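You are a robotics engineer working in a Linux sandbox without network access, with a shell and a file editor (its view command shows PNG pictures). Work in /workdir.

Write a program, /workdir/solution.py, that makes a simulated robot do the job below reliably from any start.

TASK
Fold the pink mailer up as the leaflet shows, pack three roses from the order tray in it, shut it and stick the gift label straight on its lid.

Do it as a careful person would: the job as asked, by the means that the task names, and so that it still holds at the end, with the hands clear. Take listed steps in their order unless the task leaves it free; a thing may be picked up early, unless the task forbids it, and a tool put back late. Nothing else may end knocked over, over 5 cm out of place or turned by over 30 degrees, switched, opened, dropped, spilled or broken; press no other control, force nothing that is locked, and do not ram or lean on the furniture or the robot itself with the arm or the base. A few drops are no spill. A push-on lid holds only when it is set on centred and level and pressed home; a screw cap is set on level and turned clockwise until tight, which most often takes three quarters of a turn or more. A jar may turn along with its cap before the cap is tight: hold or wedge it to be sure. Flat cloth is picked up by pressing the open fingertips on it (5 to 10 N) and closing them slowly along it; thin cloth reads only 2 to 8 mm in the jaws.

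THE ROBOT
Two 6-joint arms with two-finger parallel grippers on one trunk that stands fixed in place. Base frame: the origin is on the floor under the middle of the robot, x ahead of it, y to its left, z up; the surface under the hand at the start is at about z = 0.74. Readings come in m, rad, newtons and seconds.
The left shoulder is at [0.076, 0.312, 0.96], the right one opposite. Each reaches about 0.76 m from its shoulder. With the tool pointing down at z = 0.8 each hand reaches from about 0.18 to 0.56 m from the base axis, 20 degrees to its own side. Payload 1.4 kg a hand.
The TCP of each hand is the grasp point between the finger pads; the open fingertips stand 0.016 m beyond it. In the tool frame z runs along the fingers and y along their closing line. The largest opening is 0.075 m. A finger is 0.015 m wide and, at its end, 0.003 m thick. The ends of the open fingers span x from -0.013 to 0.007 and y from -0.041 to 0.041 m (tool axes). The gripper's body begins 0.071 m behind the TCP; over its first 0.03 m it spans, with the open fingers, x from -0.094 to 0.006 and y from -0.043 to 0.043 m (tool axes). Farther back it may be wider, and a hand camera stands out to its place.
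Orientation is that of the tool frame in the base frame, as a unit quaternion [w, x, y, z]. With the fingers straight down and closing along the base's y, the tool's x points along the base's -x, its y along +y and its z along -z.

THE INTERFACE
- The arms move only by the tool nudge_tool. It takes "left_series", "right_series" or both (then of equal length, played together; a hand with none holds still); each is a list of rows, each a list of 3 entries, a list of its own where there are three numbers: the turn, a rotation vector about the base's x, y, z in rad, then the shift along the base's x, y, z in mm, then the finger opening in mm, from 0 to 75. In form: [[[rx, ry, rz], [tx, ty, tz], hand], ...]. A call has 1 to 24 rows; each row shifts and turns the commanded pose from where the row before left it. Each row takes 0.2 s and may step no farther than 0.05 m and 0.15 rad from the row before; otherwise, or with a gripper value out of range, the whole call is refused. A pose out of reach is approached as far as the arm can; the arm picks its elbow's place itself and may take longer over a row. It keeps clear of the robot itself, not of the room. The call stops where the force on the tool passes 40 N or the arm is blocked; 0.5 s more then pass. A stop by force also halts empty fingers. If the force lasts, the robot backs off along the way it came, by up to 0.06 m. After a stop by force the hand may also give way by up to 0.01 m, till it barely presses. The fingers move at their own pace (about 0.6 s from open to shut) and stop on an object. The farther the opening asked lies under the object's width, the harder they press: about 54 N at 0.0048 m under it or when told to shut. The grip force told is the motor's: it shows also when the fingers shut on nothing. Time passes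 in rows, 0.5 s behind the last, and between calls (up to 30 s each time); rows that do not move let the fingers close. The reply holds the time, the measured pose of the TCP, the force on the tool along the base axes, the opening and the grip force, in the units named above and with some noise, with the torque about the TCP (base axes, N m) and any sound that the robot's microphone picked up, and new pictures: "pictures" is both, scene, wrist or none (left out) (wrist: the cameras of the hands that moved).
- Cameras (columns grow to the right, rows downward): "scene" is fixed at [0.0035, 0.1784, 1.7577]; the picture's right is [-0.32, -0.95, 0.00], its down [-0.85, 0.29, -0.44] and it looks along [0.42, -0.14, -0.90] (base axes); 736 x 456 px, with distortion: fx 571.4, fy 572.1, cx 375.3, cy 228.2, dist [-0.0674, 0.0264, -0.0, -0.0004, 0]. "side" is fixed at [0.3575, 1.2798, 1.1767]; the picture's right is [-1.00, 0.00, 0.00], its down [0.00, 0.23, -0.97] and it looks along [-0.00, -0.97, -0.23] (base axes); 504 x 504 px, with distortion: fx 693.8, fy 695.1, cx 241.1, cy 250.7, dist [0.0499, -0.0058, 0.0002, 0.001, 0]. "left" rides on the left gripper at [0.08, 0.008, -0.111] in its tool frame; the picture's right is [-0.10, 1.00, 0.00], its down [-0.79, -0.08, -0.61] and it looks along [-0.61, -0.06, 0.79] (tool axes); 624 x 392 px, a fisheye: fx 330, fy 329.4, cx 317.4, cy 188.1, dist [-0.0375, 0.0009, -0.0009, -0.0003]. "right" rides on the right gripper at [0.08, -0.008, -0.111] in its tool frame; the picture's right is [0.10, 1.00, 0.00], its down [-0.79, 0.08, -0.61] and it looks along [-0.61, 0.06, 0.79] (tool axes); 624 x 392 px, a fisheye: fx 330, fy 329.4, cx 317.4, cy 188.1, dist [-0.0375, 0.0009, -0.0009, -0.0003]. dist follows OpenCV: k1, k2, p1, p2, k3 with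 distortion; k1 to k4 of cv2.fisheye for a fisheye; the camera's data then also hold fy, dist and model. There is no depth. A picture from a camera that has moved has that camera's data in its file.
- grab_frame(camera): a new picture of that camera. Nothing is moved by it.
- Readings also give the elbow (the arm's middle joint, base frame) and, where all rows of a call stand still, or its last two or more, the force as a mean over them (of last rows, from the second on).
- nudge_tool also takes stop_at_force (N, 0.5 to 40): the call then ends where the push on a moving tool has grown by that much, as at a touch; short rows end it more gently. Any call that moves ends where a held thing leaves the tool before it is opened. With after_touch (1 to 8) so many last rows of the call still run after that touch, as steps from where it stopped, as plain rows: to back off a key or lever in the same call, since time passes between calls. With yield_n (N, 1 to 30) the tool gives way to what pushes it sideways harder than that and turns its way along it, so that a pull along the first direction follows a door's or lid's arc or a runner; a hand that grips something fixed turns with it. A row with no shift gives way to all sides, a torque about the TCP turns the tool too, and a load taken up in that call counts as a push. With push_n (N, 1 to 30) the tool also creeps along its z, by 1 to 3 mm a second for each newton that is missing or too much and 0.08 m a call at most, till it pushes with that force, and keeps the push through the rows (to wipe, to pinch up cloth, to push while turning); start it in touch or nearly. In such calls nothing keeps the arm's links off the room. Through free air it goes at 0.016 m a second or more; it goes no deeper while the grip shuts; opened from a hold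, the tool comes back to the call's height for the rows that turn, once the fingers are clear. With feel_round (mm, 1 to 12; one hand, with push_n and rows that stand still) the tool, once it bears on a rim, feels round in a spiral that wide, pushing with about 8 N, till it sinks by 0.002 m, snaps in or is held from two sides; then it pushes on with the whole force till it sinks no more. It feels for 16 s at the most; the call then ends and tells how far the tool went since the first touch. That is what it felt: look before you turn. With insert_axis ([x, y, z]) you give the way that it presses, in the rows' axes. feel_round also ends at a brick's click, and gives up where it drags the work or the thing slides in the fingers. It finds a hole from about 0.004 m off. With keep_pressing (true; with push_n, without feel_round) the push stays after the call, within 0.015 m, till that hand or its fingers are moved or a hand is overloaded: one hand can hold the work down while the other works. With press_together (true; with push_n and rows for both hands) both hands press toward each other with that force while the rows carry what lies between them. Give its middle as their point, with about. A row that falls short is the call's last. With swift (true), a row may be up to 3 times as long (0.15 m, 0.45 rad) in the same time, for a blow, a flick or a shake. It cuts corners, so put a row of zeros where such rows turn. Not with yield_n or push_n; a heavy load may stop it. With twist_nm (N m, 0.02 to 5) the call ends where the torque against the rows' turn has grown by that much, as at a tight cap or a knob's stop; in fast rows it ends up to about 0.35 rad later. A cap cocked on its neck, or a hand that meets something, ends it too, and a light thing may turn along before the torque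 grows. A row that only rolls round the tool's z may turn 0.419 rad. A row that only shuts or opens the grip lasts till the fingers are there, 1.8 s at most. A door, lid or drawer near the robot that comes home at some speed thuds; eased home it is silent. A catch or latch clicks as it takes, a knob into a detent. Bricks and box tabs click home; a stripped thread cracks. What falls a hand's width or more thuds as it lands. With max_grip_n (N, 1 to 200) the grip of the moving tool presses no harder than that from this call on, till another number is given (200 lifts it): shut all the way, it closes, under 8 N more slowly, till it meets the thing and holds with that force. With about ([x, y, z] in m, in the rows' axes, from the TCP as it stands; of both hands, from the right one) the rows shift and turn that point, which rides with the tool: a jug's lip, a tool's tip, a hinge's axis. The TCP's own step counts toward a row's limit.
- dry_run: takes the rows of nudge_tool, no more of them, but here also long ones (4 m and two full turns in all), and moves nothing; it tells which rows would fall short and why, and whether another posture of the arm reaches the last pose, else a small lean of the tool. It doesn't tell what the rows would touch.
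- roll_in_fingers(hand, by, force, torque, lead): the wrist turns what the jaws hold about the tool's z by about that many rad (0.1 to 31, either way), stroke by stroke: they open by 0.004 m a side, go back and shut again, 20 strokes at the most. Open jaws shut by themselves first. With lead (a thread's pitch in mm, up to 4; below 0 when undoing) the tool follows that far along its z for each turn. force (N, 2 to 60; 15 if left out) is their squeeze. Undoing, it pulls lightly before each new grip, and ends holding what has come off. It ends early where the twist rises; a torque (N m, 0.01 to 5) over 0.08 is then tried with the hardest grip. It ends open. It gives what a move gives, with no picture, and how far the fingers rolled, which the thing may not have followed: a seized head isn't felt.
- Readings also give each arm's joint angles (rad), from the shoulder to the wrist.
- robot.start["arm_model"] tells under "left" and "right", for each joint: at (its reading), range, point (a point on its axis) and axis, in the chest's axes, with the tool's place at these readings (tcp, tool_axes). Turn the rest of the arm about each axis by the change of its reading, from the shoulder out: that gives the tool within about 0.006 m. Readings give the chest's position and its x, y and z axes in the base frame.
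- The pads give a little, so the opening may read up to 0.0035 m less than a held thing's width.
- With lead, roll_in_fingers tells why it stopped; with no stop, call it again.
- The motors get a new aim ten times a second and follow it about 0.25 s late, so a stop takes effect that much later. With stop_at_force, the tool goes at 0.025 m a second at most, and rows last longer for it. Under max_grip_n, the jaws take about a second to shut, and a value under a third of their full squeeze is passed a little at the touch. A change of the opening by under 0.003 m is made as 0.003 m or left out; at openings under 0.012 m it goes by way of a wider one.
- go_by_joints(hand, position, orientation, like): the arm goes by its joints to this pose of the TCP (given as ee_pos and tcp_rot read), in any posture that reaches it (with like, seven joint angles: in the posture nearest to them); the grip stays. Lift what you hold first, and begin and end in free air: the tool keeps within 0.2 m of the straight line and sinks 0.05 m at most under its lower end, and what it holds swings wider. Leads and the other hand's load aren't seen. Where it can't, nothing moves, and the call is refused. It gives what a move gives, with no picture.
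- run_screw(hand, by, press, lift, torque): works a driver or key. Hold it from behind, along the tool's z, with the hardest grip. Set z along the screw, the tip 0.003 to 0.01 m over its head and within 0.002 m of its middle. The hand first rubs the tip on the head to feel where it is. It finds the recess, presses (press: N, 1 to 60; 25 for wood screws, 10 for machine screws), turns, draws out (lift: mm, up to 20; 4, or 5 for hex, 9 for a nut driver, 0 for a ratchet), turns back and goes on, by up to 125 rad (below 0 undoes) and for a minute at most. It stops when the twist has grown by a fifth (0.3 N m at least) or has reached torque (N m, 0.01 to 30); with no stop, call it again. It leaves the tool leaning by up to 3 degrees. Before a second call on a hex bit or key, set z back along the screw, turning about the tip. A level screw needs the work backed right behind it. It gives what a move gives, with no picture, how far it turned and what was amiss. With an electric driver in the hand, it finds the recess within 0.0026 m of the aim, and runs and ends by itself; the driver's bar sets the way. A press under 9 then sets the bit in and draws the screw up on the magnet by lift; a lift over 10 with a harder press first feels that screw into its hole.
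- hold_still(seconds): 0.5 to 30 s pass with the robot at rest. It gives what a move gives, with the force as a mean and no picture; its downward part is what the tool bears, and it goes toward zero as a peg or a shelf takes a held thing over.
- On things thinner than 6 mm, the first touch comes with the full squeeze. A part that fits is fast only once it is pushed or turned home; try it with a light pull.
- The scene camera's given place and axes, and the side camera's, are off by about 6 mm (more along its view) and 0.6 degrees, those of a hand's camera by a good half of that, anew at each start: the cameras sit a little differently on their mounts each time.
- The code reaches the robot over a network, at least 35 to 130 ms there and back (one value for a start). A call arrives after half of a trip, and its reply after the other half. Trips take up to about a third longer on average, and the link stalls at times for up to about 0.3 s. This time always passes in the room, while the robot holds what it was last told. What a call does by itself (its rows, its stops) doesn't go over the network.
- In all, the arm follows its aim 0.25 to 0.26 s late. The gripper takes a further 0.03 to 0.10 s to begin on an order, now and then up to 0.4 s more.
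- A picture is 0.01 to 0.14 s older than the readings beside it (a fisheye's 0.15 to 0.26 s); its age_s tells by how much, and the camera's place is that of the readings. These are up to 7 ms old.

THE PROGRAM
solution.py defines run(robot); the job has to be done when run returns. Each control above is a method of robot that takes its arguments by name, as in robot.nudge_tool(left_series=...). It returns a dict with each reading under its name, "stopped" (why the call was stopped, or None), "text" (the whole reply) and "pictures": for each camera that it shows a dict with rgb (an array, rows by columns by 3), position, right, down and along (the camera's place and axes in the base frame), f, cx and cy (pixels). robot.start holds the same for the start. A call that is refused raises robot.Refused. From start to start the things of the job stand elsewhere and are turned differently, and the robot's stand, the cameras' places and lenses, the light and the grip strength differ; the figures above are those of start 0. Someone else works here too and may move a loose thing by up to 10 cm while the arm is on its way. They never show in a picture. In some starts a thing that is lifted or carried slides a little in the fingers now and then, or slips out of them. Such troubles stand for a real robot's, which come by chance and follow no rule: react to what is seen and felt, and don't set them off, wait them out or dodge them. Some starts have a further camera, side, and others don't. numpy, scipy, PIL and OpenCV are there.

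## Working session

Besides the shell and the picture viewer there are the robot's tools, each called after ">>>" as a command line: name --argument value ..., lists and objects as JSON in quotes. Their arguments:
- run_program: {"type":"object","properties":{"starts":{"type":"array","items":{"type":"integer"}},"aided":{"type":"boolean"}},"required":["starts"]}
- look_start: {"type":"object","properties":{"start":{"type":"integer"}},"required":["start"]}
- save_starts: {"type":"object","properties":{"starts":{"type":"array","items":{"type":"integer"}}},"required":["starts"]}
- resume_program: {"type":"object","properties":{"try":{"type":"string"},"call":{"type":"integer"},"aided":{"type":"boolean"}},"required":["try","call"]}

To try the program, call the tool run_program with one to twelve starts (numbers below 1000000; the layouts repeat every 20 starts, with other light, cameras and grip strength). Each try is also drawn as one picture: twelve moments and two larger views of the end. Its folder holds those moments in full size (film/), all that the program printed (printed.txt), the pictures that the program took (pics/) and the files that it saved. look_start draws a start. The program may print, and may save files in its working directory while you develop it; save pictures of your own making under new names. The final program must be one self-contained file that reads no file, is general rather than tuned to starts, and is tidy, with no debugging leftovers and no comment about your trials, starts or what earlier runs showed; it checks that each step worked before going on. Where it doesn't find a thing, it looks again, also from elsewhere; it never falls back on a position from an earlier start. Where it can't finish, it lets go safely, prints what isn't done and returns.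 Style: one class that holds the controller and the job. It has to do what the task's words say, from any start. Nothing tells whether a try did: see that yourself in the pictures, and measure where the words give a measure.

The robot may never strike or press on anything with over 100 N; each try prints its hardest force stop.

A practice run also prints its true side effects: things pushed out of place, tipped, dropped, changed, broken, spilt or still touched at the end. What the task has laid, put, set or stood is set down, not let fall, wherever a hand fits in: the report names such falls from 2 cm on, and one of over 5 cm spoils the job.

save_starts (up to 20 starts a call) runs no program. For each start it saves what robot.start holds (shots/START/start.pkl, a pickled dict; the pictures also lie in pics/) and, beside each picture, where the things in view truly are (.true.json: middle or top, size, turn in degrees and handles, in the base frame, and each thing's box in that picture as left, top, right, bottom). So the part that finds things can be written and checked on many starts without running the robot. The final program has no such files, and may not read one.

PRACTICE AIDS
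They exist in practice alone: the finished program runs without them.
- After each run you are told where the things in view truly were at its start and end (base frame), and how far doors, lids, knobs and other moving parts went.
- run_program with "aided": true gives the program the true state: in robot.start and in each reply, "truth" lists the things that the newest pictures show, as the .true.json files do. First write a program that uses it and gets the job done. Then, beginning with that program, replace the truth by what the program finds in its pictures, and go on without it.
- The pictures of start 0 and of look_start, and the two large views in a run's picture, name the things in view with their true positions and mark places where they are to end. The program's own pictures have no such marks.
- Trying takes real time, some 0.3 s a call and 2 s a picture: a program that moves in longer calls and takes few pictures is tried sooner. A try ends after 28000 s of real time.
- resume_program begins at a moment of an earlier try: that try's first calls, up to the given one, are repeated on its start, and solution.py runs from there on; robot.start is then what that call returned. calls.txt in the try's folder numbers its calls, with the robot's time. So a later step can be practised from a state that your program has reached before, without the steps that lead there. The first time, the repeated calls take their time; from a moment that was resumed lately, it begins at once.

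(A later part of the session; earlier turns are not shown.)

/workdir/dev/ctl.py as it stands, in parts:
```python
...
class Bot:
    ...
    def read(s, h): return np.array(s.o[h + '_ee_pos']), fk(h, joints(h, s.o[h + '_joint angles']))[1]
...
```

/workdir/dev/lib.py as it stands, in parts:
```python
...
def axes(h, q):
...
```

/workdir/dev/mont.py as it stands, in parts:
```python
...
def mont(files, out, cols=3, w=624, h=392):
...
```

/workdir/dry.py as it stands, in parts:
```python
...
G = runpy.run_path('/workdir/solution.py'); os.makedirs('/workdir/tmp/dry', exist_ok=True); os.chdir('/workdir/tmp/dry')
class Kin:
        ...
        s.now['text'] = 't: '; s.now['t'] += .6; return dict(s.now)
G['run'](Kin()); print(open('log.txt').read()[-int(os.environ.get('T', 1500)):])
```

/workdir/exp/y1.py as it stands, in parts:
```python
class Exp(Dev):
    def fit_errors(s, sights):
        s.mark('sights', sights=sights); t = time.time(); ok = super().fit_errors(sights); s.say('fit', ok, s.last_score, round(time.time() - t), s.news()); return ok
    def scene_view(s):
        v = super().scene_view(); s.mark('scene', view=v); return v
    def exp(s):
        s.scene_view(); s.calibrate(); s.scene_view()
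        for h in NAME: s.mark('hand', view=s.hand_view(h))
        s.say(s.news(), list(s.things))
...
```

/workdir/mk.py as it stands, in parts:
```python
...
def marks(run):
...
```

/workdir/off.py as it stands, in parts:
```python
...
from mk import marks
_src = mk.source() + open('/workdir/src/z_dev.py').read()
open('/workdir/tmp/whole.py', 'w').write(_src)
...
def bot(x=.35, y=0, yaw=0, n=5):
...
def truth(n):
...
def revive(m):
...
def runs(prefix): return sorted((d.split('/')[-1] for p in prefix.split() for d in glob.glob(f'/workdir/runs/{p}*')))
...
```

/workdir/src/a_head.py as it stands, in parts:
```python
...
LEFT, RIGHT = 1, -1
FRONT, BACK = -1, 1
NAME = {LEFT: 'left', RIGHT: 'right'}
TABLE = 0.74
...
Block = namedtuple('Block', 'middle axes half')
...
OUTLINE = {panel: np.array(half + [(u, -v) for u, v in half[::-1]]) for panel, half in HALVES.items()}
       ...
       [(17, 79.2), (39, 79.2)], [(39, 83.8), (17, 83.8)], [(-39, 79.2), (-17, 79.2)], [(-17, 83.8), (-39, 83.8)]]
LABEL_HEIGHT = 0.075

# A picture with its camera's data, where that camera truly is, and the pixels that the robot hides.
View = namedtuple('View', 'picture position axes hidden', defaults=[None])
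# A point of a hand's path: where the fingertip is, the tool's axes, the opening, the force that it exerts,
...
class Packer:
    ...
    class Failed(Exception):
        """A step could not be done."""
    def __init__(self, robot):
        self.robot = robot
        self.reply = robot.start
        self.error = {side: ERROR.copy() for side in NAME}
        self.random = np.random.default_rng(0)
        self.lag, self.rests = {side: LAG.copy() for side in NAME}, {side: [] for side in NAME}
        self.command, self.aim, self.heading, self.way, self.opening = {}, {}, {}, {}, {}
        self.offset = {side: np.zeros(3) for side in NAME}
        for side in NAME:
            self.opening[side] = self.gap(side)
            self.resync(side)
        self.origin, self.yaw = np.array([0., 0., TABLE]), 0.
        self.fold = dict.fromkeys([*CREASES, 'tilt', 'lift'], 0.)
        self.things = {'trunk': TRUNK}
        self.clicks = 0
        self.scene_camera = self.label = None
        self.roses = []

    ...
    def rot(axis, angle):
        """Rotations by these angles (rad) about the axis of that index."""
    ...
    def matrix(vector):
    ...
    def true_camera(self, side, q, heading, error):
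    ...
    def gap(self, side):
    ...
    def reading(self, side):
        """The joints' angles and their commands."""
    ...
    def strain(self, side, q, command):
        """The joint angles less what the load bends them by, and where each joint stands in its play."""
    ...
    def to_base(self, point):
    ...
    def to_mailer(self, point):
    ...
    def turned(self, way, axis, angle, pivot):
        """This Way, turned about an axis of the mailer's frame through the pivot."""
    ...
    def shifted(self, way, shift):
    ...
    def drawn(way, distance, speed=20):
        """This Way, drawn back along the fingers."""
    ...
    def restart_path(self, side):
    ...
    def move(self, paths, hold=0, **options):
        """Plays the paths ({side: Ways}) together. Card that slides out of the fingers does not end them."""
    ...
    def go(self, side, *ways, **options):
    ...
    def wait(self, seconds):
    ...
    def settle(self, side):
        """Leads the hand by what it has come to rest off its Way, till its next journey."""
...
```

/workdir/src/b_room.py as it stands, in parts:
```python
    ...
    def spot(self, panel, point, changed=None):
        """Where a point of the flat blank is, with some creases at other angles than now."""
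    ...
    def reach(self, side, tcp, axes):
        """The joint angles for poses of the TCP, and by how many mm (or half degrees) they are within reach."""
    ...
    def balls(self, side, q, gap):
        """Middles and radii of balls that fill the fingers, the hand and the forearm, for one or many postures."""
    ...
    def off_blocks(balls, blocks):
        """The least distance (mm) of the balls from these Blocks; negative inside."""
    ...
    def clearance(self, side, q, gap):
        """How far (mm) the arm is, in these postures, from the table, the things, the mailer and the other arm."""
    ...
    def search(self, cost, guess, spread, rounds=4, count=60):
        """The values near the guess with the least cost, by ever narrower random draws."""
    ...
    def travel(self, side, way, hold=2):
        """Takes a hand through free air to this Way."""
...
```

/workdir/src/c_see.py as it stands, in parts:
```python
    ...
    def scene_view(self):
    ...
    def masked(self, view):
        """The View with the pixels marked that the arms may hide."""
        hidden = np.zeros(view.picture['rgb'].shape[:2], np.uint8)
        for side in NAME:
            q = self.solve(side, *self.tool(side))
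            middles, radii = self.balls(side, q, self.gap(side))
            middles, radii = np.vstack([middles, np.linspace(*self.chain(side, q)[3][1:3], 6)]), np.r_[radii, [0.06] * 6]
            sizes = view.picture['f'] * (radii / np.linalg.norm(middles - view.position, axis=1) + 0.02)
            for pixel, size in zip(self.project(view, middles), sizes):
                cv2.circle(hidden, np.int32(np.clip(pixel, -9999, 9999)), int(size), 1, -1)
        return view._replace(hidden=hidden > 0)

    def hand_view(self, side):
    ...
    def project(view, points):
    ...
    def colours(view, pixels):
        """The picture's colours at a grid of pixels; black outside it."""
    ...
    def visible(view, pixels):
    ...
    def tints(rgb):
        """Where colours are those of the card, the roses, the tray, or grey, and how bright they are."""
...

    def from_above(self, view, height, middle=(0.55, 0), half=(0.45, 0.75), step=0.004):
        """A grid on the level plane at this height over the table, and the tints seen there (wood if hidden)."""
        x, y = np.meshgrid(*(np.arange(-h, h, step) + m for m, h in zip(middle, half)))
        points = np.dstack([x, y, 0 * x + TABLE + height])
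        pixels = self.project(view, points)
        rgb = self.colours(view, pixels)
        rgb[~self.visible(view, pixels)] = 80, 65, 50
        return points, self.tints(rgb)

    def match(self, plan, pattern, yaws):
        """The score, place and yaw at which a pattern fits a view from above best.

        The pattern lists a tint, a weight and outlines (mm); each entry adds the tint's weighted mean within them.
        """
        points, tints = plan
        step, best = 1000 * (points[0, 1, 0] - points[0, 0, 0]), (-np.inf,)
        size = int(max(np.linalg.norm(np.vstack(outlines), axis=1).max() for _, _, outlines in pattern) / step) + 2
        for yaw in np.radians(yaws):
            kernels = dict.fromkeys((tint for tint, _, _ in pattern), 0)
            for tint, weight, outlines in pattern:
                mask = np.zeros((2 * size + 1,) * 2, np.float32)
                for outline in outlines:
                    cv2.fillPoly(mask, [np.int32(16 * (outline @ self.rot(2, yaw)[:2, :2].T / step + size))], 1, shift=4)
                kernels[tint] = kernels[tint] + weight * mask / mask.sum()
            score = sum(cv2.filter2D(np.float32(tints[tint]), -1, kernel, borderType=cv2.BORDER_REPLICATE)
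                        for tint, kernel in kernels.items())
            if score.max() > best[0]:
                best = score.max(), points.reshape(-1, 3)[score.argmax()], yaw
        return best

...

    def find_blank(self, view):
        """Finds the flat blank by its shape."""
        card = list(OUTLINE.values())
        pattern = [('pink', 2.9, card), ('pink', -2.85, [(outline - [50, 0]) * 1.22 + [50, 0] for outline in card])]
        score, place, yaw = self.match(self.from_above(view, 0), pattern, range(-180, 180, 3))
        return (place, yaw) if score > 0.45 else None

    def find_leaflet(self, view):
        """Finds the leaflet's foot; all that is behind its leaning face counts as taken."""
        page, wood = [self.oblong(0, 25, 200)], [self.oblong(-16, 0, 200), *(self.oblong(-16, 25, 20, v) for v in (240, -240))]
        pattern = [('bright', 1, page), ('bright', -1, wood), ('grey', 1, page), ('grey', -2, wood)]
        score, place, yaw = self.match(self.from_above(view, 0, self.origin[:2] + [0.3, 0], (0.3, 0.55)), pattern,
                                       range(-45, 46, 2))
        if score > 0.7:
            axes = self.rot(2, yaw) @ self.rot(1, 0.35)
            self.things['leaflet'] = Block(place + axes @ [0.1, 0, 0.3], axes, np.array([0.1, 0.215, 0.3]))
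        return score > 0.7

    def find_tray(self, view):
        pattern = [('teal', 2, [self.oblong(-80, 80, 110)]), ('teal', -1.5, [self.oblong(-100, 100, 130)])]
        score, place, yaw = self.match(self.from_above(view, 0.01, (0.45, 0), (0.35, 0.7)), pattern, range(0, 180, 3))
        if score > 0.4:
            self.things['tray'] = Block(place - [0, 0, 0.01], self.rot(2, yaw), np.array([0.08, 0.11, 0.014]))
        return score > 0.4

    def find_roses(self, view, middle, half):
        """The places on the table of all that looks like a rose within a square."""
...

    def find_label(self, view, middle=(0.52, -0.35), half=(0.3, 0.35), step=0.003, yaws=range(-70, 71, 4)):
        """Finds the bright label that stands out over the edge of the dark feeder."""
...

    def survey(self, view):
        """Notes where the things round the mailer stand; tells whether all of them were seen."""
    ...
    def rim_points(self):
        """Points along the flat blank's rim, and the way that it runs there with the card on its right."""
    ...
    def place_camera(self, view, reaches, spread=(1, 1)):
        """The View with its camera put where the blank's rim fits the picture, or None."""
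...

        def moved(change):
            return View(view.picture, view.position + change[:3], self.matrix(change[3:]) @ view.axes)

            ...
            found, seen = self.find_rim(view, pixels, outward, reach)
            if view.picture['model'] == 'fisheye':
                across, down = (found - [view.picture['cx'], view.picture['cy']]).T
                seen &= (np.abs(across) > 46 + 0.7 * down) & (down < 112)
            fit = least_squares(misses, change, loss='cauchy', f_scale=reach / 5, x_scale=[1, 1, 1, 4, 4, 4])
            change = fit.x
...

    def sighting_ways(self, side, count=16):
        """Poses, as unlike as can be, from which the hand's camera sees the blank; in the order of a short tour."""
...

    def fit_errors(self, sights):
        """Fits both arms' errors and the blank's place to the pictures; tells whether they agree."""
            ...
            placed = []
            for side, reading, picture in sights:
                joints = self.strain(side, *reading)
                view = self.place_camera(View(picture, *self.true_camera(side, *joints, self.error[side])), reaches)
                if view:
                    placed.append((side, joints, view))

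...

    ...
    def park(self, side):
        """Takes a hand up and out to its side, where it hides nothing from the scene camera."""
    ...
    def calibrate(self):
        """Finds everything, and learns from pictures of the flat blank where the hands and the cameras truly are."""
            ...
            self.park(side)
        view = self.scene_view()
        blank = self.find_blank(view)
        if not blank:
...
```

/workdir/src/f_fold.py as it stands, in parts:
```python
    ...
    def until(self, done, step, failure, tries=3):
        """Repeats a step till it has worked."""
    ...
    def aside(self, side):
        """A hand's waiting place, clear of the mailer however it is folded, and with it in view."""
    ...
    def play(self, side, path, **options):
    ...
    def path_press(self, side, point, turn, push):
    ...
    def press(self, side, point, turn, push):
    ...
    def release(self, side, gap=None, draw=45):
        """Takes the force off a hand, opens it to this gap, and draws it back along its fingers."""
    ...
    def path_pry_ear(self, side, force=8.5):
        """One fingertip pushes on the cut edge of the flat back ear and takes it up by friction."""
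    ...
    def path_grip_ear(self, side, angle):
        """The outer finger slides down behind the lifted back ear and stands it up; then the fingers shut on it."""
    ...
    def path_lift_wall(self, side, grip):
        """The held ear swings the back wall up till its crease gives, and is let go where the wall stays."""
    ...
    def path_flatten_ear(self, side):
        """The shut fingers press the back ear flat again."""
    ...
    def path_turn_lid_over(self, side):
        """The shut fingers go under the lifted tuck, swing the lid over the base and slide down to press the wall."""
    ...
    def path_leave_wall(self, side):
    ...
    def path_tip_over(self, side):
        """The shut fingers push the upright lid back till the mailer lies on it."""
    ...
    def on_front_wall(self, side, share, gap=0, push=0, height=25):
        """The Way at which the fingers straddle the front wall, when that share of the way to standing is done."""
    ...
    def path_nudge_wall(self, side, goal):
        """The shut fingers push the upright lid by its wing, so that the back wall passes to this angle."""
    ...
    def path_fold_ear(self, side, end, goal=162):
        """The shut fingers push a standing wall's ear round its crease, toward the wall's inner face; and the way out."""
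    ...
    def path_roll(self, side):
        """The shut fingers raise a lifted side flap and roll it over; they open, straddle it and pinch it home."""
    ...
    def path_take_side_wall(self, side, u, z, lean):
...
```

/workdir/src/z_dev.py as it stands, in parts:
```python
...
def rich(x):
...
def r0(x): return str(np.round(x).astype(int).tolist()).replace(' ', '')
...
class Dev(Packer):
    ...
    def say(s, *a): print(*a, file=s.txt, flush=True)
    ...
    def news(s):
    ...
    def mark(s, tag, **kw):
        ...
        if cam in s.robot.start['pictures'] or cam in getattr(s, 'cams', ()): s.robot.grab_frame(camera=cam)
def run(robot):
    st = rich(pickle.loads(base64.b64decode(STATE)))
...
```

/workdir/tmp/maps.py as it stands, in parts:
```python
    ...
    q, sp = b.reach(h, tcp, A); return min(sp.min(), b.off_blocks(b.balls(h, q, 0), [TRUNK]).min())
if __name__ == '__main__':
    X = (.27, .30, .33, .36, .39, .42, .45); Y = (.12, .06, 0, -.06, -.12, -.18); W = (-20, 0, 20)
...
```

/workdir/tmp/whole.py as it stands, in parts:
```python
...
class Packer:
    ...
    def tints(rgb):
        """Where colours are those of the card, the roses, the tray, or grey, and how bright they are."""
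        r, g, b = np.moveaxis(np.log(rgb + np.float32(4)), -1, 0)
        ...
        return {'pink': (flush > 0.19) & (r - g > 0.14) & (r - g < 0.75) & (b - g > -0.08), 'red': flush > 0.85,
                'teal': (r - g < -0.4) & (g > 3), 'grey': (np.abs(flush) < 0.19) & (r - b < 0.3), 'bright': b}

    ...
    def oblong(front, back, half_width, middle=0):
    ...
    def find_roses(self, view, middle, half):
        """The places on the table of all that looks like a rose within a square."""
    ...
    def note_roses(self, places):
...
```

```bash
cd /workdir && rm -f .gitignore && cat >> src/b_room.py <<'E'

    def hardship(self, side, tcp, axes, gap=30):
        """How awkward these poses of the TCP are: near the end of the arm's reach, or near to things."""
        q, spare = self.reach(side, tcp, axes)
        room = self.off_blocks(self.balls(side, q, gap), self.things.values())
        return np.maximum(18 - spare, 0) ** 2 + np.maximum(22 - room, 0) ** 2

    def best_place(self, paths, holders=()):
        """The origin and yaw of the mailer at which these paths, as (side, Ways), are easiest; None if it may stay."""
        rim = np.vstack([self.to_base(self.spot(panel, np.c_[points, np.ones(len(points))])) for panel, outline in OUTLINE.items()
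                         for points in (outline, (outline + np.roll(outline, 1, 0)) / 2)]) - self.origin
        things = [block for name, block in self.things.items() if name != 'trunk']
        paths = [*paths, *((side, [self.way[side]]) for side in holders)]

        def cost(draws):
            shift, turn = draws * [1, 1, 0], self.rot(2, draws[:, 2:])
            total = 300 * np.linalg.norm(draws * [1, 1, 0.1], axis=1)
            total += (1000 * np.maximum(self.front_limit - self.origin[0] - shift[:, 0], 0)) ** 2
            for share, wanted in ((0.3, 5), (0.65, 5), (1, 25)):
                points = self.origin + share * shift[:, None] + (self.rot(2, share * draws[:, 2:]) @ rim[..., None])[..., 0]
                total += np.maximum(wanted - self.off_blocks((points, 0), things), 0) ** 2
            for side, path in paths:
                ways = path[::-max(1, len(path) // 7)]
                tcp = np.array([self.tcp(way) + [0, 0, 0.001 * way.force[2]] for way in ways]) - self.origin
                total += self.hardship(side, self.origin + shift[:, None] + (turn @ tcp[..., None])[..., 0],
                                       turn @ [way.axes for way in ways]).max(1)
            return total
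        best = self.search(cost, np.zeros(3), np.array([0.05, 0.06, 0.25]), rounds=6)
        now, then = cost(np.array([np.zeros(3), best]))
        self.last_score = now, then
        return (self.origin + best * [1, 1, 0], self.yaw + best[2]) if now > 1.2 * then + 40 else None
E
cat > src/g_job.py <<'E'

    # ------------------------------------------------------------------ the job

    def slide(self, sides, place, pull):
        """The hands that hold the mailer slide it to this origin and yaw."""
        paths = {side: [] for side in sides}
        for side, share in product(sides, np.linspace(0.1, 1, 10)):
            last = (paths[side] or [self.way[side]])[-1]
            way = self.turned(self.way[side], 2, share * np.degrees(place[1] - self.yaw), (0, 0, 0))
            point = way.point + share * (place[0] - self.origin)
            ahead = (point - last.point) / max(np.linalg.norm(point - last.point), 0.001)
            paths[side].append(way._replace(point=point, force=way.force + pull * ahead, speed=6))
        self.move(paths, hold=2)
        self.origin, self.yaw = place

    def make_room(self, side, *paths):
        """Has the other hand slide the mailer to where this one can follow these paths; then looks at it."""
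        place = self.best_place([(side, path) for path in paths], [-side])
        if place:
            self.travel(side, self.shifted(self.aside(side), np.maximum(self.to_mailer(place[0]) * side, 0) * [0, side, 0]))
            force = self.way[-side].force
            self.go(-side, self.way[-side]._replace(force=force / 5))
            self.slide([-side], place, 0.5)
            self.go(-side, self.way[-side]._replace(force=force))
            self.look(side)

    def lay_out_blank(self):
        """Both hands slide the flat blank to where there is room to fold it."""
        flat = self.fold
        for _ in range(3):
            grip = self.path_grip_ear(LEFT, 19)
            paths = [(RIGHT, self.path_press(RIGHT, *ON_BASE)), (LEFT, self.path_pry_ear(LEFT)), (LEFT, grip),
                     (LEFT, self.path_lift_wall(LEFT, grip[-1])), (RIGHT, self.path_press(RIGHT, *ON_FLAP))]
            self.fold = {**flat, ('wall', BACK): 24}
            paths.append((LEFT, self.path_turn_lid_over(LEFT)))
            self.fold = {**flat, ('wall', BACK): 95, 'tilt': 75, 'lift': 25}
            paths += [(LEFT, self.path_tip_over(LEFT)), (RIGHT, [self.on_front_wall(RIGHT, share) for share in (0, 1)])]
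            self.fold = flat
            place = self.best_place(paths)
            if not place:
                return
            for side in NAME:
                self.press(side, (0, 110, 3), (0, -5, 15), 6)
            self.slide(NAME, place, 2.5)
            for side in NAME:
                self.release(side)
            self.travel(RIGHT, self.aside(RIGHT))
            self.look(LEFT)

    def pry_ear(self, attempt):
        path = self.path_pry_ear(LEFT, (8.5, 10, 7, 11)[attempt])
        self.play(LEFT, path[:2])
        self.settle(LEFT)
        self.go(LEFT, *path[2:])
        self.look(LEFT, {('ear', BACK, LEFT): 19})

    def lift_back_wall(self, _):
        ear = ('ear', BACK, LEFT)
        self.until(lambda: self.fold[ear] > 9, self.pry_ear, 'the back ear does not lift', 4)
        path = self.path_grip_ear(LEFT, self.fold[ear])
        if self.grip(LEFT, [self.drawn(path[0], 40), *path]):
            self.go(LEFT, *self.path_lift_wall(LEFT, path[-1]))
        self.look(LEFT, {ear: 35, ('wall', BACK): 24})

    def turn_lid_over(self, _):
        self.play(LEFT, self.path_turn_lid_over(LEFT))
        self.wait(10)
        self.go(LEFT, *self.path_leave_wall(LEFT))
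        self.look(LEFT, {('wall', BACK): 98, ('ear', BACK, LEFT): -40, ('ear', BACK, RIGHT): -20})

    def tip_over(self, _):
        self.play(LEFT, self.path_tip_over(LEFT))
        self.origin = self.to_base((25, 0, 0))
        self.look(LEFT, {'tilt': 78, 'lift': 20, ('wall', BACK): 85})

    def raise_front_wall(self, _):
        self.until(lambda: self.fold['tilt'] > 55, self.tip_over, 'the mailer does not stay on its lid')
        if self.grip(RIGHT, [self.on_front_wall(RIGHT, 0, 60, height=height) for height in (80, 25)]):
            self.go(RIGHT, *(self.on_front_wall(RIGHT, share, push=3) for share in np.linspace(0.1, 1, 10)),
                    self.on_front_wall(RIGHT, 1, push=10))
            self.fold.update({'tilt': 0, 'lift': 0, ('wall', FRONT): 87})
        self.look(LEFT, {part: self.fold[part] for part in ('tilt', 'lift', ('wall', BACK))})

    def raise_walls(self):
        """Stands the back wall up, and the front wall, which the right hand goes on holding."""
        back = ('wall', BACK)
        self.press(RIGHT, *ON_BASE)
        self.look(LEFT)
        self.until(lambda: self.fold[back] > 14, self.lift_back_wall, 'the back wall does not lift')
        self.play(LEFT, self.path_flatten_ear(LEFT))
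        self.release(RIGHT)
        self.press(RIGHT, *ON_FLAP)
        self.look(LEFT, {('ear', BACK, LEFT): 10, back: self.fold[back]})
        self.until(lambda: self.fold[back] > 70, self.turn_lid_over, 'the back wall does not stay up')
        self.release(RIGHT)
        self.travel(RIGHT, self.aside(RIGHT))
        self.until(lambda: self.fold['wall', FRONT] > 70, self.raise_front_wall, 'the front wall is not up')

    def nudge_back_wall(self, side, attempt):
        back = ('wall', BACK)
        miss = 88 - self.fold[back]
        self.play(side, self.path_nudge_wall(side, 88 + np.sign(miss) * (6 + 4 * attempt)))
        self.look(side, {back: 88})

    def fold_ear(self, side, end, attempt):
        way_in, way_out = self.path_fold_ear(side, end, 162 + 6 * attempt)
        self.play(side, way_in)
        self.wait(3 + 6 * attempt)
        self.go(side, *way_out)
        self.look(side, {('ear', end, side): 85})

    def roll_side_wall(self, side, _):
        hold, path = self.way[-side]._replace(speed=4), self.path_roll(side)
        self.travel(side, path[0])
        self.go(-side, self.turned(hold._replace(force=0.3 * hold.force), 0, 7 * side, (0, -88 * side, 0)))
        self.go(side, *path[1:3])
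        self.move({side: [path[3]], -side: [hold]})
        self.go(side, *path[4:], hold=10)
        pinched = self.gap(side)
        self.go(side, *self.path_take_side_wall(side, -12, 20, 33)[1:], hold=3)
        self.release(side, draw=70)
        self.look(side, {('outer', side): 90, ('top', side): 76, ('inner', side): 103})
        self.clicks = 0
        if 7 < pinched < 10:
            self.press(side, (0, 85, 61), (75, -15, 15), 12)
            self.release(side, draw=30)

    def lock_side(self, side):
        """Folds one side's ears in and locks its wall over them."""
        self.make_room(side, self.path_roll(side), *(sum(self.path_fold_ear(side, end), []) for end in (BACK, FRONT)),
                       self.path_press(side, (0, 85, 61), (75, -15, 15), 12))
        for end in (BACK, FRONT):
            self.until(lambda: self.fold['ear', end, side] > 70, lambda attempt: self.fold_ear(side, end, attempt),
                       'an ear does not stay folded in')
        self.until(lambda: abs(self.fold['wall', BACK] - 88.5) < 4, lambda attempt: self.nudge_back_wall(side, attempt),
                   'the back wall does not stand upright', 6)
        self.clicks = 0
        self.until(lambda: self.clicks >= 2, lambda attempt: self.roll_side_wall(side, attempt),
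                   f'the {NAME[side]} wall does not lock', 1)
        self.fold.update({('top', side): 80, ('inner', side): 99, ('ear', BACK, side): 90, ('ear', FRONT, side): 90})
        self.look(side)

    def take_side_wall(self, side, u, z, lean):
        """A hand takes hold of its side's locked wall and presses the mailer on the table."""
        for _ in range(3):
            if self.grip(side, self.path_take_side_wall(side, u, z, lean), 6, 12):
                return self.go(side, self.way[side]._replace(force=np.array([0., 0., -8.])))
            self.look(side)
        raise self.Failed('the mailer cannot be held')

    def fold_mailer(self):
        self.calibrate()
        self.lay_out_blank()
        self.raise_walls()
        self.lock_side(LEFT)
        self.make_room(LEFT, self.path_take_side_wall(LEFT, -5, 28, 33))
        self.take_side_wall(LEFT, -5, 28, 33)
        self.release(RIGHT, 30, 70)
        self.look(RIGHT)
        self.lock_side(RIGHT)
E
python3 - <<'E'
p='/workdir/src/a_head.py'; s=open(p).read()
s=s.replace("LABEL_HEIGHT = 0.075\n","""LABEL_HEIGHT = 0.075
# Where a hand holds the blank down: the point, the hand's turn and the force.
ON_BASE, ON_FLAP = ((25, 15, 3), (0, -20, 30), 20), ((-20, 132, 3), (0, 0, 35), 25)
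""")
s=s.replace("self.scene_camera = self.label = None","self.scene_camera = self.label = self.front_limit = None")
open(p,'w').write(s)
p='/workdir/src/c_see.py'; s=open(p).read()
a=s.index("            sizes = view.picture['f']"); b=s.index("        return view._replace(hidden")
s=s[:a]+"""            ahead = (middles - view.position) @ view.axes[:, 2] > radii + 0.01
            sizes = view.picture['f'] * (radii / np.linalg.norm(middles - view.position, axis=1) + 0.02)
            for pixel, size in zip(self.project(view, middles)[ahead], sizes[ahead]):
                cv2.circle(hidden, np.int32(np.clip(pixel, -9999, 9999)), int(size), 1, -1)
"""+s[b:]
a=s.index("    def from_above"); b=s.index("    def match")
s=s[:a]+'''    def from_above(self, views, height, middle=(0.55, 0), half=(0.45, 0.75), step=0.004):
        """A grid on the level plane at this height over the table, and the tints seen there (wood if hidden)."""
        x, y = np.meshgrid(*(np.arange(-h, h, step) + m for m, h in zip(middle, half)))
        points = np.dstack([x, y, 0 * x + TABLE + height])
        total, count = np.array([0.8, 0.65, 0.5]), 0.01
        for view in views:
            pixels = self.project(view, points)
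            seen = self.visible(view, pixels)[..., None]
            total, count = total + seen * self.colours(view, pixels), count + seen
        return points, self.tints(total / count)

'''+s[b:]
for f in ('find_blank','find_leaflet','find_tray','find_roses','find_label','survey'):
    s=s.replace(f'{f}(self, view',f'{f}(self, views').replace(f'self.{f}(view',f'self.{f}(views')
s=s.replace('self.from_above(view,','self.from_above(views,')
a=s.index("        view = self.scene_view()\n        blank"); 
s=s[:a]+'''        scene = self.scene_view()
        blank = self.find_blank([scene])
        if not blank:
            raise self.Failed('the flat mailer is not found')
        self.origin, self.yaw = blank
        self.survey([scene])
        sights = []
        for side in NAME:
            for way in self.sighting_ways(side):
                self.travel(side, way)
                view = self.hand_view(side)
                sights.append((side, self.strain(side, *self.reading(side)), view))
            self.park(side)
        if not self.fit_errors(sights):
            raise self.Failed('the pictures of the flat mailer do not agree')
        for side in NAME:
            self.restart_path(side)
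        scene = self.place_camera(scene, (12, 8, 5, 3, 2, 2), (0.008, 0.012)) or scene
        self.scene_camera = scene[1:3]
        self.front_limit = self.rim_points()[0][:, 0].min() + 0.055
        if not self.survey([scene, *map(self.placed, sights)]):
            raise self.Failed('the leaflet, the tray or the label is not found')
'''
s=s.replace("""            for side, reading, picture in sights:
                joints = self.strain(side, *reading)
                view = self.place_camera(View(picture, *self.true_camera(side, *joints, self.error[side])), reaches)
                if view:
                    placed.append((side, joints, view))""","""            for sight in sights:
                view = self.place_camera(self.placed(sight), reaches)
                if view:
                    placed.append((*sight[:2], view))""")
s=s.replace("    def fit_errors(self, sights):","""    def placed(self, sight):
        side, joints, view = sight
        return View(view.picture, *self.true_camera(side, *joints, self.error[side]), view.hidden)

    def fit_errors(self, sights):""")
s=s.replace("self.matrix(change[3:]) @ view.axes)","self.matrix(change[3:]) @ view.axes, view.hidden)")
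a=s.index("            if view.picture['model'] == 'fisheye':\n                across"); b=s.index("            fit = least_squares(misses, change")
s=s[:a]+"            seen &= self.visible(view, found)\n"+s[b:]
s+='''
    def look(self, side, changed=None):
        self.fold.update(changed or {})
        self.travel(side, self.aside(side))
        self.fit_mailer([self.hand_view(side), self.hand_view(-side), self.scene_view()], changed or {})
'''
open(p,'w').write(s)
p='/workdir/src/z_dev.py'; s=open(p).read()
s=s.replace("def run(robot):","""    def fit_mailer(s, views, changed):
        who = traceback.extract_stack()[-3].name; s.mark('fit', views=views, changed=changed, who=who); s.say(s.n, 'LOOK', who, s.news())
        s.origin, s.yaw = s.pose; s.fold.update(s.true)
        if s.fold['tilt'] < 5: s.fold['tilt'] = 0
        s.news(); s.mark(who)
    def best_place(s, *a):
        p = super().best_place(*a); s.say('place', r0([*s.origin[:2] * 1000, np.degrees(s.yaw)]), p and r0([*p[0][:2] * 1000, np.degrees(p[1])]), r0(s.last_score)); return p
    def route(s, side, start, goal, gap):
        c = super().route(side, start, goal, gap); room = s.clearance(side, np.linspace(c[:-1], c[1:], 15, axis=1), gap).ravel()
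        if room.min() < min(8, room[0] - 2, room[-1] - 2): s.say('   tight route', NAME[side], r0([room[0], room.min(), room[-1], room.argmin()]))
        return c
def run(robot):""")
open(p,'w').write(s)
E
cat > tmp/t.py <<'E'
from off import *
for r in runs('071'):
    M = list(marks(r)); S = rich(M[2])['sights']; b, m = revive(M[3]); V = [m['view']]; T = truth(int(r.split('start')[1])); l = T['gift label']
    for h, rd, pic in S:
        b.reading = lambda side: rd if side == h else (np.array([side, .3, 1.5, 1.3, 0, 0]),) * 2
        V.append(b.masked(View(pic, *b.true_camera(h, *b.strain(h, *rd), b.error[h]))))
    t = time.time(); print(b.survey(V), time.time() - t, 1000 * (b.label[0] - l['centre']), np.degrees(b.label[1]) - l['yaw'] - 90, b.last_score, np.array(b.roses) * 1000, [t['centre'] for t in T.values() if t['name'] == 'rose'])
    print(b.things['tray'], b.T['order tray'])
E
./py tmp/t.py
```

```text
True 0.9442086219787598 [-5.  2.  0.] 3.0 1.5901177 [[463.  250.5 740. ]
 [467.5 307.5 740. ]
 [536.5 328.5 740. ]
 [448.  219.  740. ]
 [446.5 280.5 740. ]
 [517.  300.  740. ]] [[0.549, 0.34, 0.769], [0.47, 0.244, 0.769], [0.476, 0.32, 0.769]]
Block(middle=array([0.5, 0.3, 0.7]), axes=array([[-0.8, -0.6,  0. ],
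       [ 0.6, -0.8,  0. ],
       [ 0. ,  0. ,  1. ]]), half=array([0.1, 0.1, 0. ])) {'name': 'order tray', 'centre': [0.493, 0.306, 0.746], 'size': [0.16, 0.22, 0.013], 'yaw': -39.0, 'tilt': 0, 'foot_top_z': [0.74, 0.753]}
True 0.8989725112915039 [0. 7. 0.] 43.0 1.5952859 [[410.  224.  740. ]
 [525.5 264.5 740. ]
 [449.  278.  740. ]] [[0.407, 0.222, 0.769], [0.451, 0.285, 0.769], [0.524, 0.264, 0.769]]
Block(middle=array([0.5, 0.3, 0.7]), axes=array([[-0.3, -1. ,  0. ],
       [ 1. , -0.3,  0. ],
       [ 0. ,  0. ,  1. ]]), half=array([0.1, 0.1, 0. ])) {'name': 'order tray', 'centre': [0.458, 0.264, 0.746], 'size': [0.16, 0.22, 0.013], 'yaw': -70.0, 'tilt': 0, 'foot_top_z': [0.74, 0.753]}
```

```bash
cd /workdir && cat > tmp/t.py <<'E'
from off import *
ims = []
for r in runs('071'):
    M = list(marks(r)); S = rich(M[2])['sights']; b, m = revive(M[3]); V = [m['view']]; T = truth(int(r.split('start')[1])); l = T['gift label']
    for h, rd, pic in S:
        b.reading = lambda side: rd if side == h else (np.array([side, .3, 1.5, 1.3, 0, 0]),) * 2
        V.append(b.masked(View(pic, *b.true_camera(h, *b.strain(h, *rd), b.error[h]))))
    b.tints = lambda x: x
    for vs in (V, V[:1]): ims.append(np.uint8(np.clip(1.4 * b.from_above(vs, .075, l['centre'][:2], (.16, .16), .001)[1][..., ::-1], 0, 255)))
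for n in (17, 13, 16, 4, 12, 3):
    b = bot(n=n); b.tints = lambda x: x; ims.append(np.uint8(np.clip(1.4 * b.from_above([b.scene_view()], .075, truth(n)['gift label']['centre'][:2], (.16, .16), .001)[1][..., ::-1], 0, 255)))
mont(ims, 'tmp/a.png', 5, 320, 320)
E
./py tmp/t.py
```

```text
(no output)
```

View /workdir/tmp/a.png

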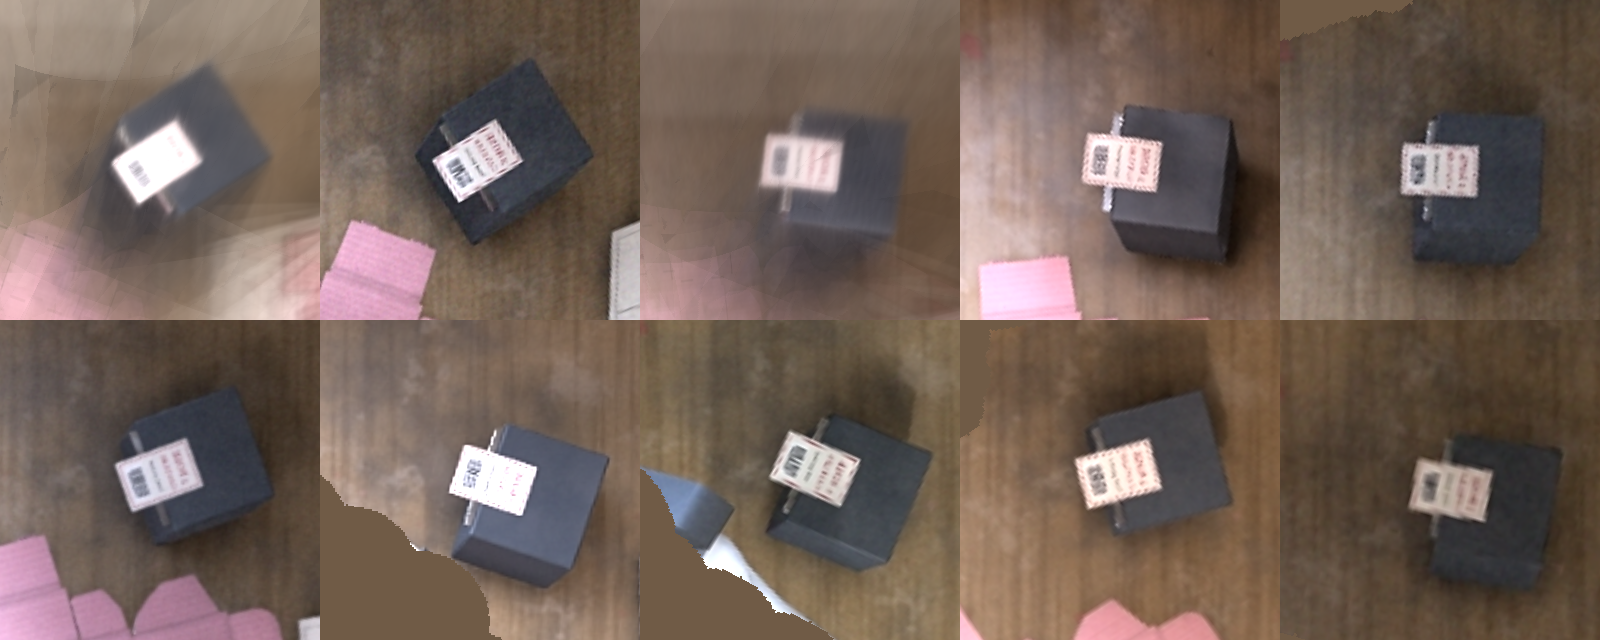

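```bash
cd /workdir && cat > ed.py <<'E'
"""from ed import *: sub(old, new) in whichever source holds it; put(text) replaces methods by name"""
import glob, re
FILES = sorted(glob.glob('/workdir/src/*.py'))
def sub(old, new, count=1):
    hits = [(f, open(f).read()) for f in FILES if old in open(f).read()]
    n = sum(s.count(old) for _, s in hits)
    if n != count and count: print(f'!! {n} hits for', old[:70]); return
    for f, s in hits: open(f, 'w').write(s.replace(old, new))
def span(s, name):
    m = re.search(r'^(    @\w+\n)?    def %s\(.*?\n(?=\n*(    [@d#]|\S|\Z))' % name, s, re.S | re.M)
    return m and m.span()
def put(text, after=None):
    for part in re.split(r'\n\n(?=    [@d])', text.strip('\n')):
        name = re.search(r'def (\w+)', part)[1]
        for key, add in ((name, 0), (after, 1)):
            f = next((f for f in FILES[:-1] if key and span(open(f).read(), key)), None)
            if f:
                s = open(f).read(); a, b = span(s, key)
                open(f, 'w').write((s[:b] + '\n' if add else s[:a]) + part + '\n' + s[b:]); break
        else: print('!! no place for', name)
        after = name
def drop(*names):
    for name in names:
        f = next(f for f in FILES[:-1] if span(open(f).read(), name)); s = open(f).read(); a, b = span(s, name); open(f, 'w').write(s[:a - 1] + s[b:])
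def show(*names):
    for name in names:
        for f in FILES[:-1]:
            s = open(f).read()
            if span(s, name): print(s[slice(*span(s, name))])
if __name__ == '__main__':
    import sys; show(*sys.argv[1:])
E
python3 - <<'E'
from ed import *
put('''
    def match(self, plan, cues, yaws):
        """The score, place and yaw at which a thing fits a view from above best.

        Each cue is a tint, outlines (mm) within which it is strong, and outlines within which it is weak.
        The score is the geometric mean of the cues' contrasts.
        """
        points, tints = plan
        step, best = 1000 * (points[0, 1, 0] - points[0, 0, 0]), (-np.inf,)
        size = int(max(np.linalg.norm(np.vstack(weak), axis=1).max() for _, _, weak in cues) / step) + 2

        def kernel(outlines, yaw):
            mask = np.zeros((2 * size + 1,) * 2, np.uint8)
            for outline in outlines:
                corners = 16 * (outline @ self.rot(2, yaw)[:2, :2].T / step + size)
                cv2.fillPoly(mask, [np.int32(corners)], 255, cv2.LINE_AA, 4)
            return np.float32(mask / mask.sum())
        for yaw in np.radians(yaws):
            contrasts = [cv2.filter2D(np.float32(tints[tint]), -1, kernel(strong, yaw) - kernel(weak, yaw),
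                                      borderType=cv2.BORDER_REPLICATE) for tint, strong, weak in cues]
            score = np.prod(np.maximum(contrasts, 0), 0) ** (1 / len(cues))
            if score.max() > best[0]:
                best = score.max(), points.reshape(-1, 3)[score.argmax()], yaw
        return best

    def find_blank(self, views):
        """Finds the flat blank by its shape."""
        card = list(OUTLINE.values())
        cues = [('pink', card, [(outline - [50, 0]) * 1.22 + [50, 0] for outline in card])]
        score, place, yaw = self.match(self.from_above(views, 0), cues, range(-180, 180, 3))
        return (place, yaw) if score > 0.15 else None

    def find_leaflet(self, views):
        """Finds the leaflet's foot; all that is behind its leaning face counts as taken."""
        cues = [('bright', [self.oblong(0, 20, 50, v)], [self.oblong(-20, 0, 50, v)]) for v in (-160, 160)]
        cues += [('grey', [self.oblong(0, 25, 208)], [self.oblong(-20, 0, 208), *(self.oblong(-20, 10, 25, v) for v in (245, -245))])]
        score, place, yaw = self.match(self.from_above(views, 0, self.origin[:2] + [0.35, 0], (0.2, 0.5)), cues, range(-30, 31))
        if score > 0.3:
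            axes = self.rot(2, yaw) @ self.rot(1, 0.35)
            self.things['leaflet'] = Block(place + axes @ [0.1, 0, 0.3], axes, np.array([0.1, 0.215, 0.3]))
        self.last_score = score
        return score > 0.3

    def find_tray(self, views):
        cues = [('teal', [self.oblong(-80, 80, 110)], [self.oblong(-100, 100, 130)])]
        score, place, yaw = self.match(self.from_above(views, 0.01, (0.45, 0), (0.35, 0.7)), cues, range(0, 180, 3))
        if score > 0.12:
            self.things['tray'] = Block(place - [0, 0, 0.01], self.rot(2, yaw), np.array([0.08, 0.11, 0.014]))
        self.last_score = score
        return score > 0.12

    def label_cues(self):
        return [*(('bright', [self.oblong(-37, 37, 4, 21 * side)], [self.oblong(-37, 37, 4, 29 * side)]) for side in NAME),
                *(('bright', [self.oblong(29.5 * end, 37.5 * end, 25)], [self.oblong(37.5 * end, 45.5 * end, 25)])
                  for end in (FRONT, BACK))]

    def find_label(self, views, middle=(0.52, -0.35), half=(0.3, 0.35), step=0.003, yaws=range(-180, 180, 5)):
        """Finds the bright label that stands out over the edge of the dark feeder."""
        top, before = self.oblong(42, 100, 55), self.oblong(-100, -60, 55)
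        cues = [*self.label_cues(), ('bright', [self.oblong(-37, 37, 25)], [top]), ('grey', [top], [before])]
        score, place, yaw = self.match(self.from_above(views, LABEL_HEIGHT, middle[:2], half, step), cues, yaws)
        if score > 0.3:
            self.label, axes = (place, yaw), self.rot(2, yaw)
            self.things['feeder'] = Block(place + axes @ [0.045, 0, -LABEL_HEIGHT], axes, np.array([0.06, 0.06, 0.076]))
            self.things['label'] = Block(place, axes, np.array([0.038, 0.025, 0.004]))
        self.last_score = score
        return score > 0.3

    def survey(self, views):
        """Notes where the things round the mailer stand; tells whether all of them were seen."""
        found = [self.find_leaflet(views), self.find_label(views), self.find_tray(views)]
        if found[2]:
            self.note_roses(self.find_roses(views[:1], self.things['tray'].middle, 0.14))
        return all(found)
''')
E
cat > tmp/t.py <<'E'
from off import *
def test(b, V, n):
    l = truth(n)['gift label']; o = f'{n} '; t = time.time()
    for f in (b.find_leaflet, b.find_tray, b.find_label): f(V); o += f'{b.last_score:.2f} '
    if b.label: o += f"{r0(1000 * (b.label[0] - l['centre']))} {np.degrees(b.label[1]) - l['yaw'] - 90:.0f}"
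    L = b.things.get('leaflet')
    if L: o += f" leaflet {r0(1000 * (L.middle - L.axes @ [.1, 0, .3]))} {np.degrees(np.arcsin(-L.axes[0, 1])):.0f}"
    print(o, round(time.time() - t, 1))
for r in runs('071'):
    M = list(marks(r)); S = rich(M[2])['sights']; b, m = revive(M[3]); V = [m['view']]
    for h, rd, pic in S:
        b.reading = lambda side: rd if side == h else (np.array([side, .3, 1.5, 1.3, 0, 0]),) * 2
        V.append(b.masked(View(pic, *b.true_camera(h, *b.strain(h, *rd), b.error[h]))))
    for v in (V, V[:1]): test(b, v, int(r.split('start')[1]))
for n in range(20):
    b = bot(*truth(n)['pink mailer']['centre'][:2], n=n); test(b, [b.scene_view()], n)
E
./py tmp/t.py
```

```text
0 0.66 0.13 0.38 [-5,-1,0] 8 leaflet [604,-100,740] 2 1.7
0 0.72 0.22 0.59 [-2,2,0] -2 leaflet [604,-100,740] 2 1.5
18 0.65 0.14 0.53 [0,4,0] -2 leaflet [708,-38,740] -2 1.8
18 0.68 0.23 0.30 [9,16,0] 98 leaflet [704,-38,740] -3 1.6
0 0.48 0.22 0.46 [-101,-298,0] 83 leaflet [651,-160,740] 21 1.6
1 0.66 0.10 0.71 [0,-3,0] 0 leaflet [610,36,740] 11 1.5
2 0.81 0.23 0.69 [-1,-4,0] 1 leaflet [760,-214,740] 4 1.6
3 0.83 0.22 0.78 [11,11,0] 1 leaflet [620,-146,740] -1 1.5
4 0.73 0.22 0.68 [15,-12,0] -3 leaflet [681,-54,740] 10 1.5
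5 0.65 0.22 0.75 [-2,11,0] 1 leaflet [657,30,740] -5 1.6
6 0.53 0.14 0.28  leaflet [683,-85,740] -7 1.5
7 0.81 0.23 0.72 [5,6,0] 1 leaflet [612,-196,740] -11 1.5
8 0.73 0.23 0.70 [7,5,0] 1 leaflet [618,-51,740] 15 1.6
9 0.50 0.08 0.85 [8,-1,0] 0 leaflet [684,-116,740] -18 1.5
10 0.78 0.23 0.71 [6,2,0] -2 leaflet [716,-203,740] 1 1.5
11 0.71 0.23 0.63 [-11,6,0] 2 leaflet [696,74,740] -4 1.5
12 0.76 0.19 0.73 [-2,-5,0] 1 leaflet [758,-12,740] -0 1.5
13 0.58 0.10 0.42 [0,-8,0] 170 leaflet [753,-30,740] -3 1.5
14 0.50 0.23 0.37 [-54,-253,0] -62 leaflet [678,-178,740] 20 1.5
15 0.50 0.03 0.35 [-83,-57,0] -84 leaflet [613,-42,740] 1 1.5
16 0.68 0.24 0.40 [16,-2,0] -188 leaflet [715,-94,740] -1 1.5
17 0.79 0.23 0.41 [1,11,0] 3 leaflet [703,-91,740] -5 1.5
18 0.70 0.22 0.33 [12,-5,0] 93 leaflet [707,-39,740] -3 1.5
19 0.65 0.11 0.43 [4,5,0] 3 leaflet [620,67,740] 3 1.6
```

```bash
cd /workdir && python3 - <<'E'
from ed import *
sub("'grey': (np.abs(flush) < 0.19) & (r - b < 0.3), 'bright': b}", "'cool': np.minimum(b - r, 0.1), 'bright': b}")
sub("the roses, the tray, or grey, and how bright they are.", "the roses or the tray, and how cool and how bright they are.")
sub("('grey', [top], [before])]", "('cool', [top], [round_it])]")
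sub("top, before = self.oblong(42, 100, 55), self.oblong(-100, -60, 55)", "top, round_it = self.oblong(42, 100, 55), self.oblong(-80, 150, 120)")
sub("('grey', [self.oblong(0, 25, 208)], [self.oblong(-20, 0, 208), *(self.oblong(-20, 10, 25, v) for v in (245, -245))])]", "('cool', [self.oblong(0, 25, 208)], [self.oblong(-20, 0, 208), *(self.oblong(-20, 10, 25, v) for v in (245, -245))])]")
sub("yaws=range(-180, 180, 5)", "yaws=range(-80, 81, 4)")
sub("score > 0.12", "score > 0.09", 2)
E
./py tmp/t.py
```

```text
0 0.48 0.13 0.54 [-5,2,0] 1 leaflet [604,-96,740] 2 1.5
0 0.57 0.22 0.68 [-2,2,0] 1 leaflet [604,-96,740] 2 1.3
18 0.49 0.14 0.46 [0,4,0] 1 leaflet [708,-38,740] -2 1.5
18 0.51 0.23 0.46 [3,1,0] 1 leaflet [704,-42,740] -3 1.2
0 0.38 0.22 0.31 [-101,-298,0] 77 leaflet [651,-160,740] 21 1.3
1 0.55 0.10 0.64 [0,-3,0] -2 leaflet [610,36,740] 11 1.3
2 0.60 0.23 0.60 [-1,-4,0] -1 leaflet [760,-214,740] 4 1.2
3 0.57 0.22 0.64 [11,11,0] -1 leaflet [620,-146,740] -1 1.2
4 0.52 0.22 0.61 [15,-12,0] 1 leaflet [681,-50,740] 10 1.2
5 0.44 0.22 0.63 [-2,11,0] 0 leaflet [657,30,740] -5 1.2
6 0.43 0.14 0.17  leaflet [679,-85,740] -7 1.3
7 0.57 0.23 0.62 [5,6,0] -2 leaflet [612,-196,740] -11 1.3
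8 0.50 0.23 0.59 [7,5,0] 0 leaflet [618,-51,740] 15 1.2
9 0.34 0.08 0.72 [8,-1,0] 3 leaflet [684,-116,740] -18 1.2
10 0.53 0.23 0.59 [6,2,0] 0 leaflet [716,-203,740] 1 1.2
11 0.57 0.23 0.61 [-11,6,0] 2 leaflet [696,74,740] -4 1.2
12 0.53 0.19 0.63 [-2,-8,0] 0 leaflet [754,-12,740] -0 1.3
13 0.50 0.10 0.60 [0,-5,0] 0 leaflet [753,-30,740] -3 1.3
14 0.35 0.23 0.25  leaflet [686,-230,740] 22 1.3
15 0.35 0.03 0.26  leaflet [613,-38,740] 1 1.2
16 0.58 0.24 0.56 [13,-2,0] 2 leaflet [719,-90,740] -1 1.3
17 0.60 0.23 0.57 [-2,11,0] -2 leaflet [703,-91,740] -5 1.3
18 0.50 0.22 0.45 [0,4,0] -3 leaflet [707,-39,740] -3 1.3
19 0.45 0.11 0.37 [4,5,0] 4 leaflet [620,67,740] 3 1.3
```

```bash
cd /workdir && python3 - <<'E'
from ed import *
s=open('src/c_see.py').read(); a,b=span(s,'find_label'); s=s[:a]+s[a:b].replace('> 0.3','> 0.33')+s[b:]; open('src/c_see.py','w').write(s)
s=open('dry.py').read()
s=s.replace("G['run'](Kin())","""D = G['Dev']; D.fit_errors = lambda s, x: setattr(s, 'last_score', 0) or True; D.fit_mailer = lambda *a, **k: True
_g = G['Packer'].grip; G['Packer'].grip = lambda s, *a, **k: _g(s, *a[:2], 0, 99)
_r = G['Packer'].roll_side_wall; G['Packer'].roll_side_wall = lambda s, *a: (_r(s, *a), setattr(s, 'clicks', 2))
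G['run'](Kin())""")
open('dry.py','w').write(s)
sub("    def fit_mailer(s,", """    def fit_errors(s, sights):
        ok = super().fit_errors(sights); s.say('fit', ok, np.array(s.last_score), s.news())
        if not ok: s.mark('sights', sights=sights)
        return ok
    def survey(s, views):
        ok = super().survey(views); s.mark('survey', views=views[:1] if ok or len(views) == 1 else views); return ok
    def fit_mailer(s,""")
E
cat > exp/y2.py <<'E'
class Exp(Dev):
    def exp(s):
        s.watch = 1; s.fold_mailer()
E
python3 mk.py y2 && time T=9000 python3 dry.py | grep -v "F=\["
```

```text
1 travel box=[456,0,-32]
4 travel box=[4,9,-2]
EXC Failed('the leaflet, the tray or the label is not found') ['fold_mailer:1249', 'calibrate:847']
end t 123.80000000000092 cpu 6

real	0m5.908s
user	0m6.141s
sys	0m0.272s
```

```bash
cd /workdir && sed -i "s/^_g = G/_s = D.survey; D.survey = lambda s, v: _s(s, v[:1]) or 1\n_g = G/" dry.py && time T=19000 python3 dry.py | grep -v "F=\["
```

```text
1 travel box=[456,0,-32]
4 travel box=[4,9,-2]
place [448,-6,-30] [415,1,13] [143392,25]
place [415,1,13] None [0,0]
191 travel box=[15,-10,-45]
place [439,7,13] [439,2,9] [124,2]
place [439,2,9] None [0,0]
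place [439,2,9] [430,6,-2] [10711,7]
end t 463.9999999999873 cpu 11

real	0m10.919s
user	0m10.896s
sys	0m0.512s
```

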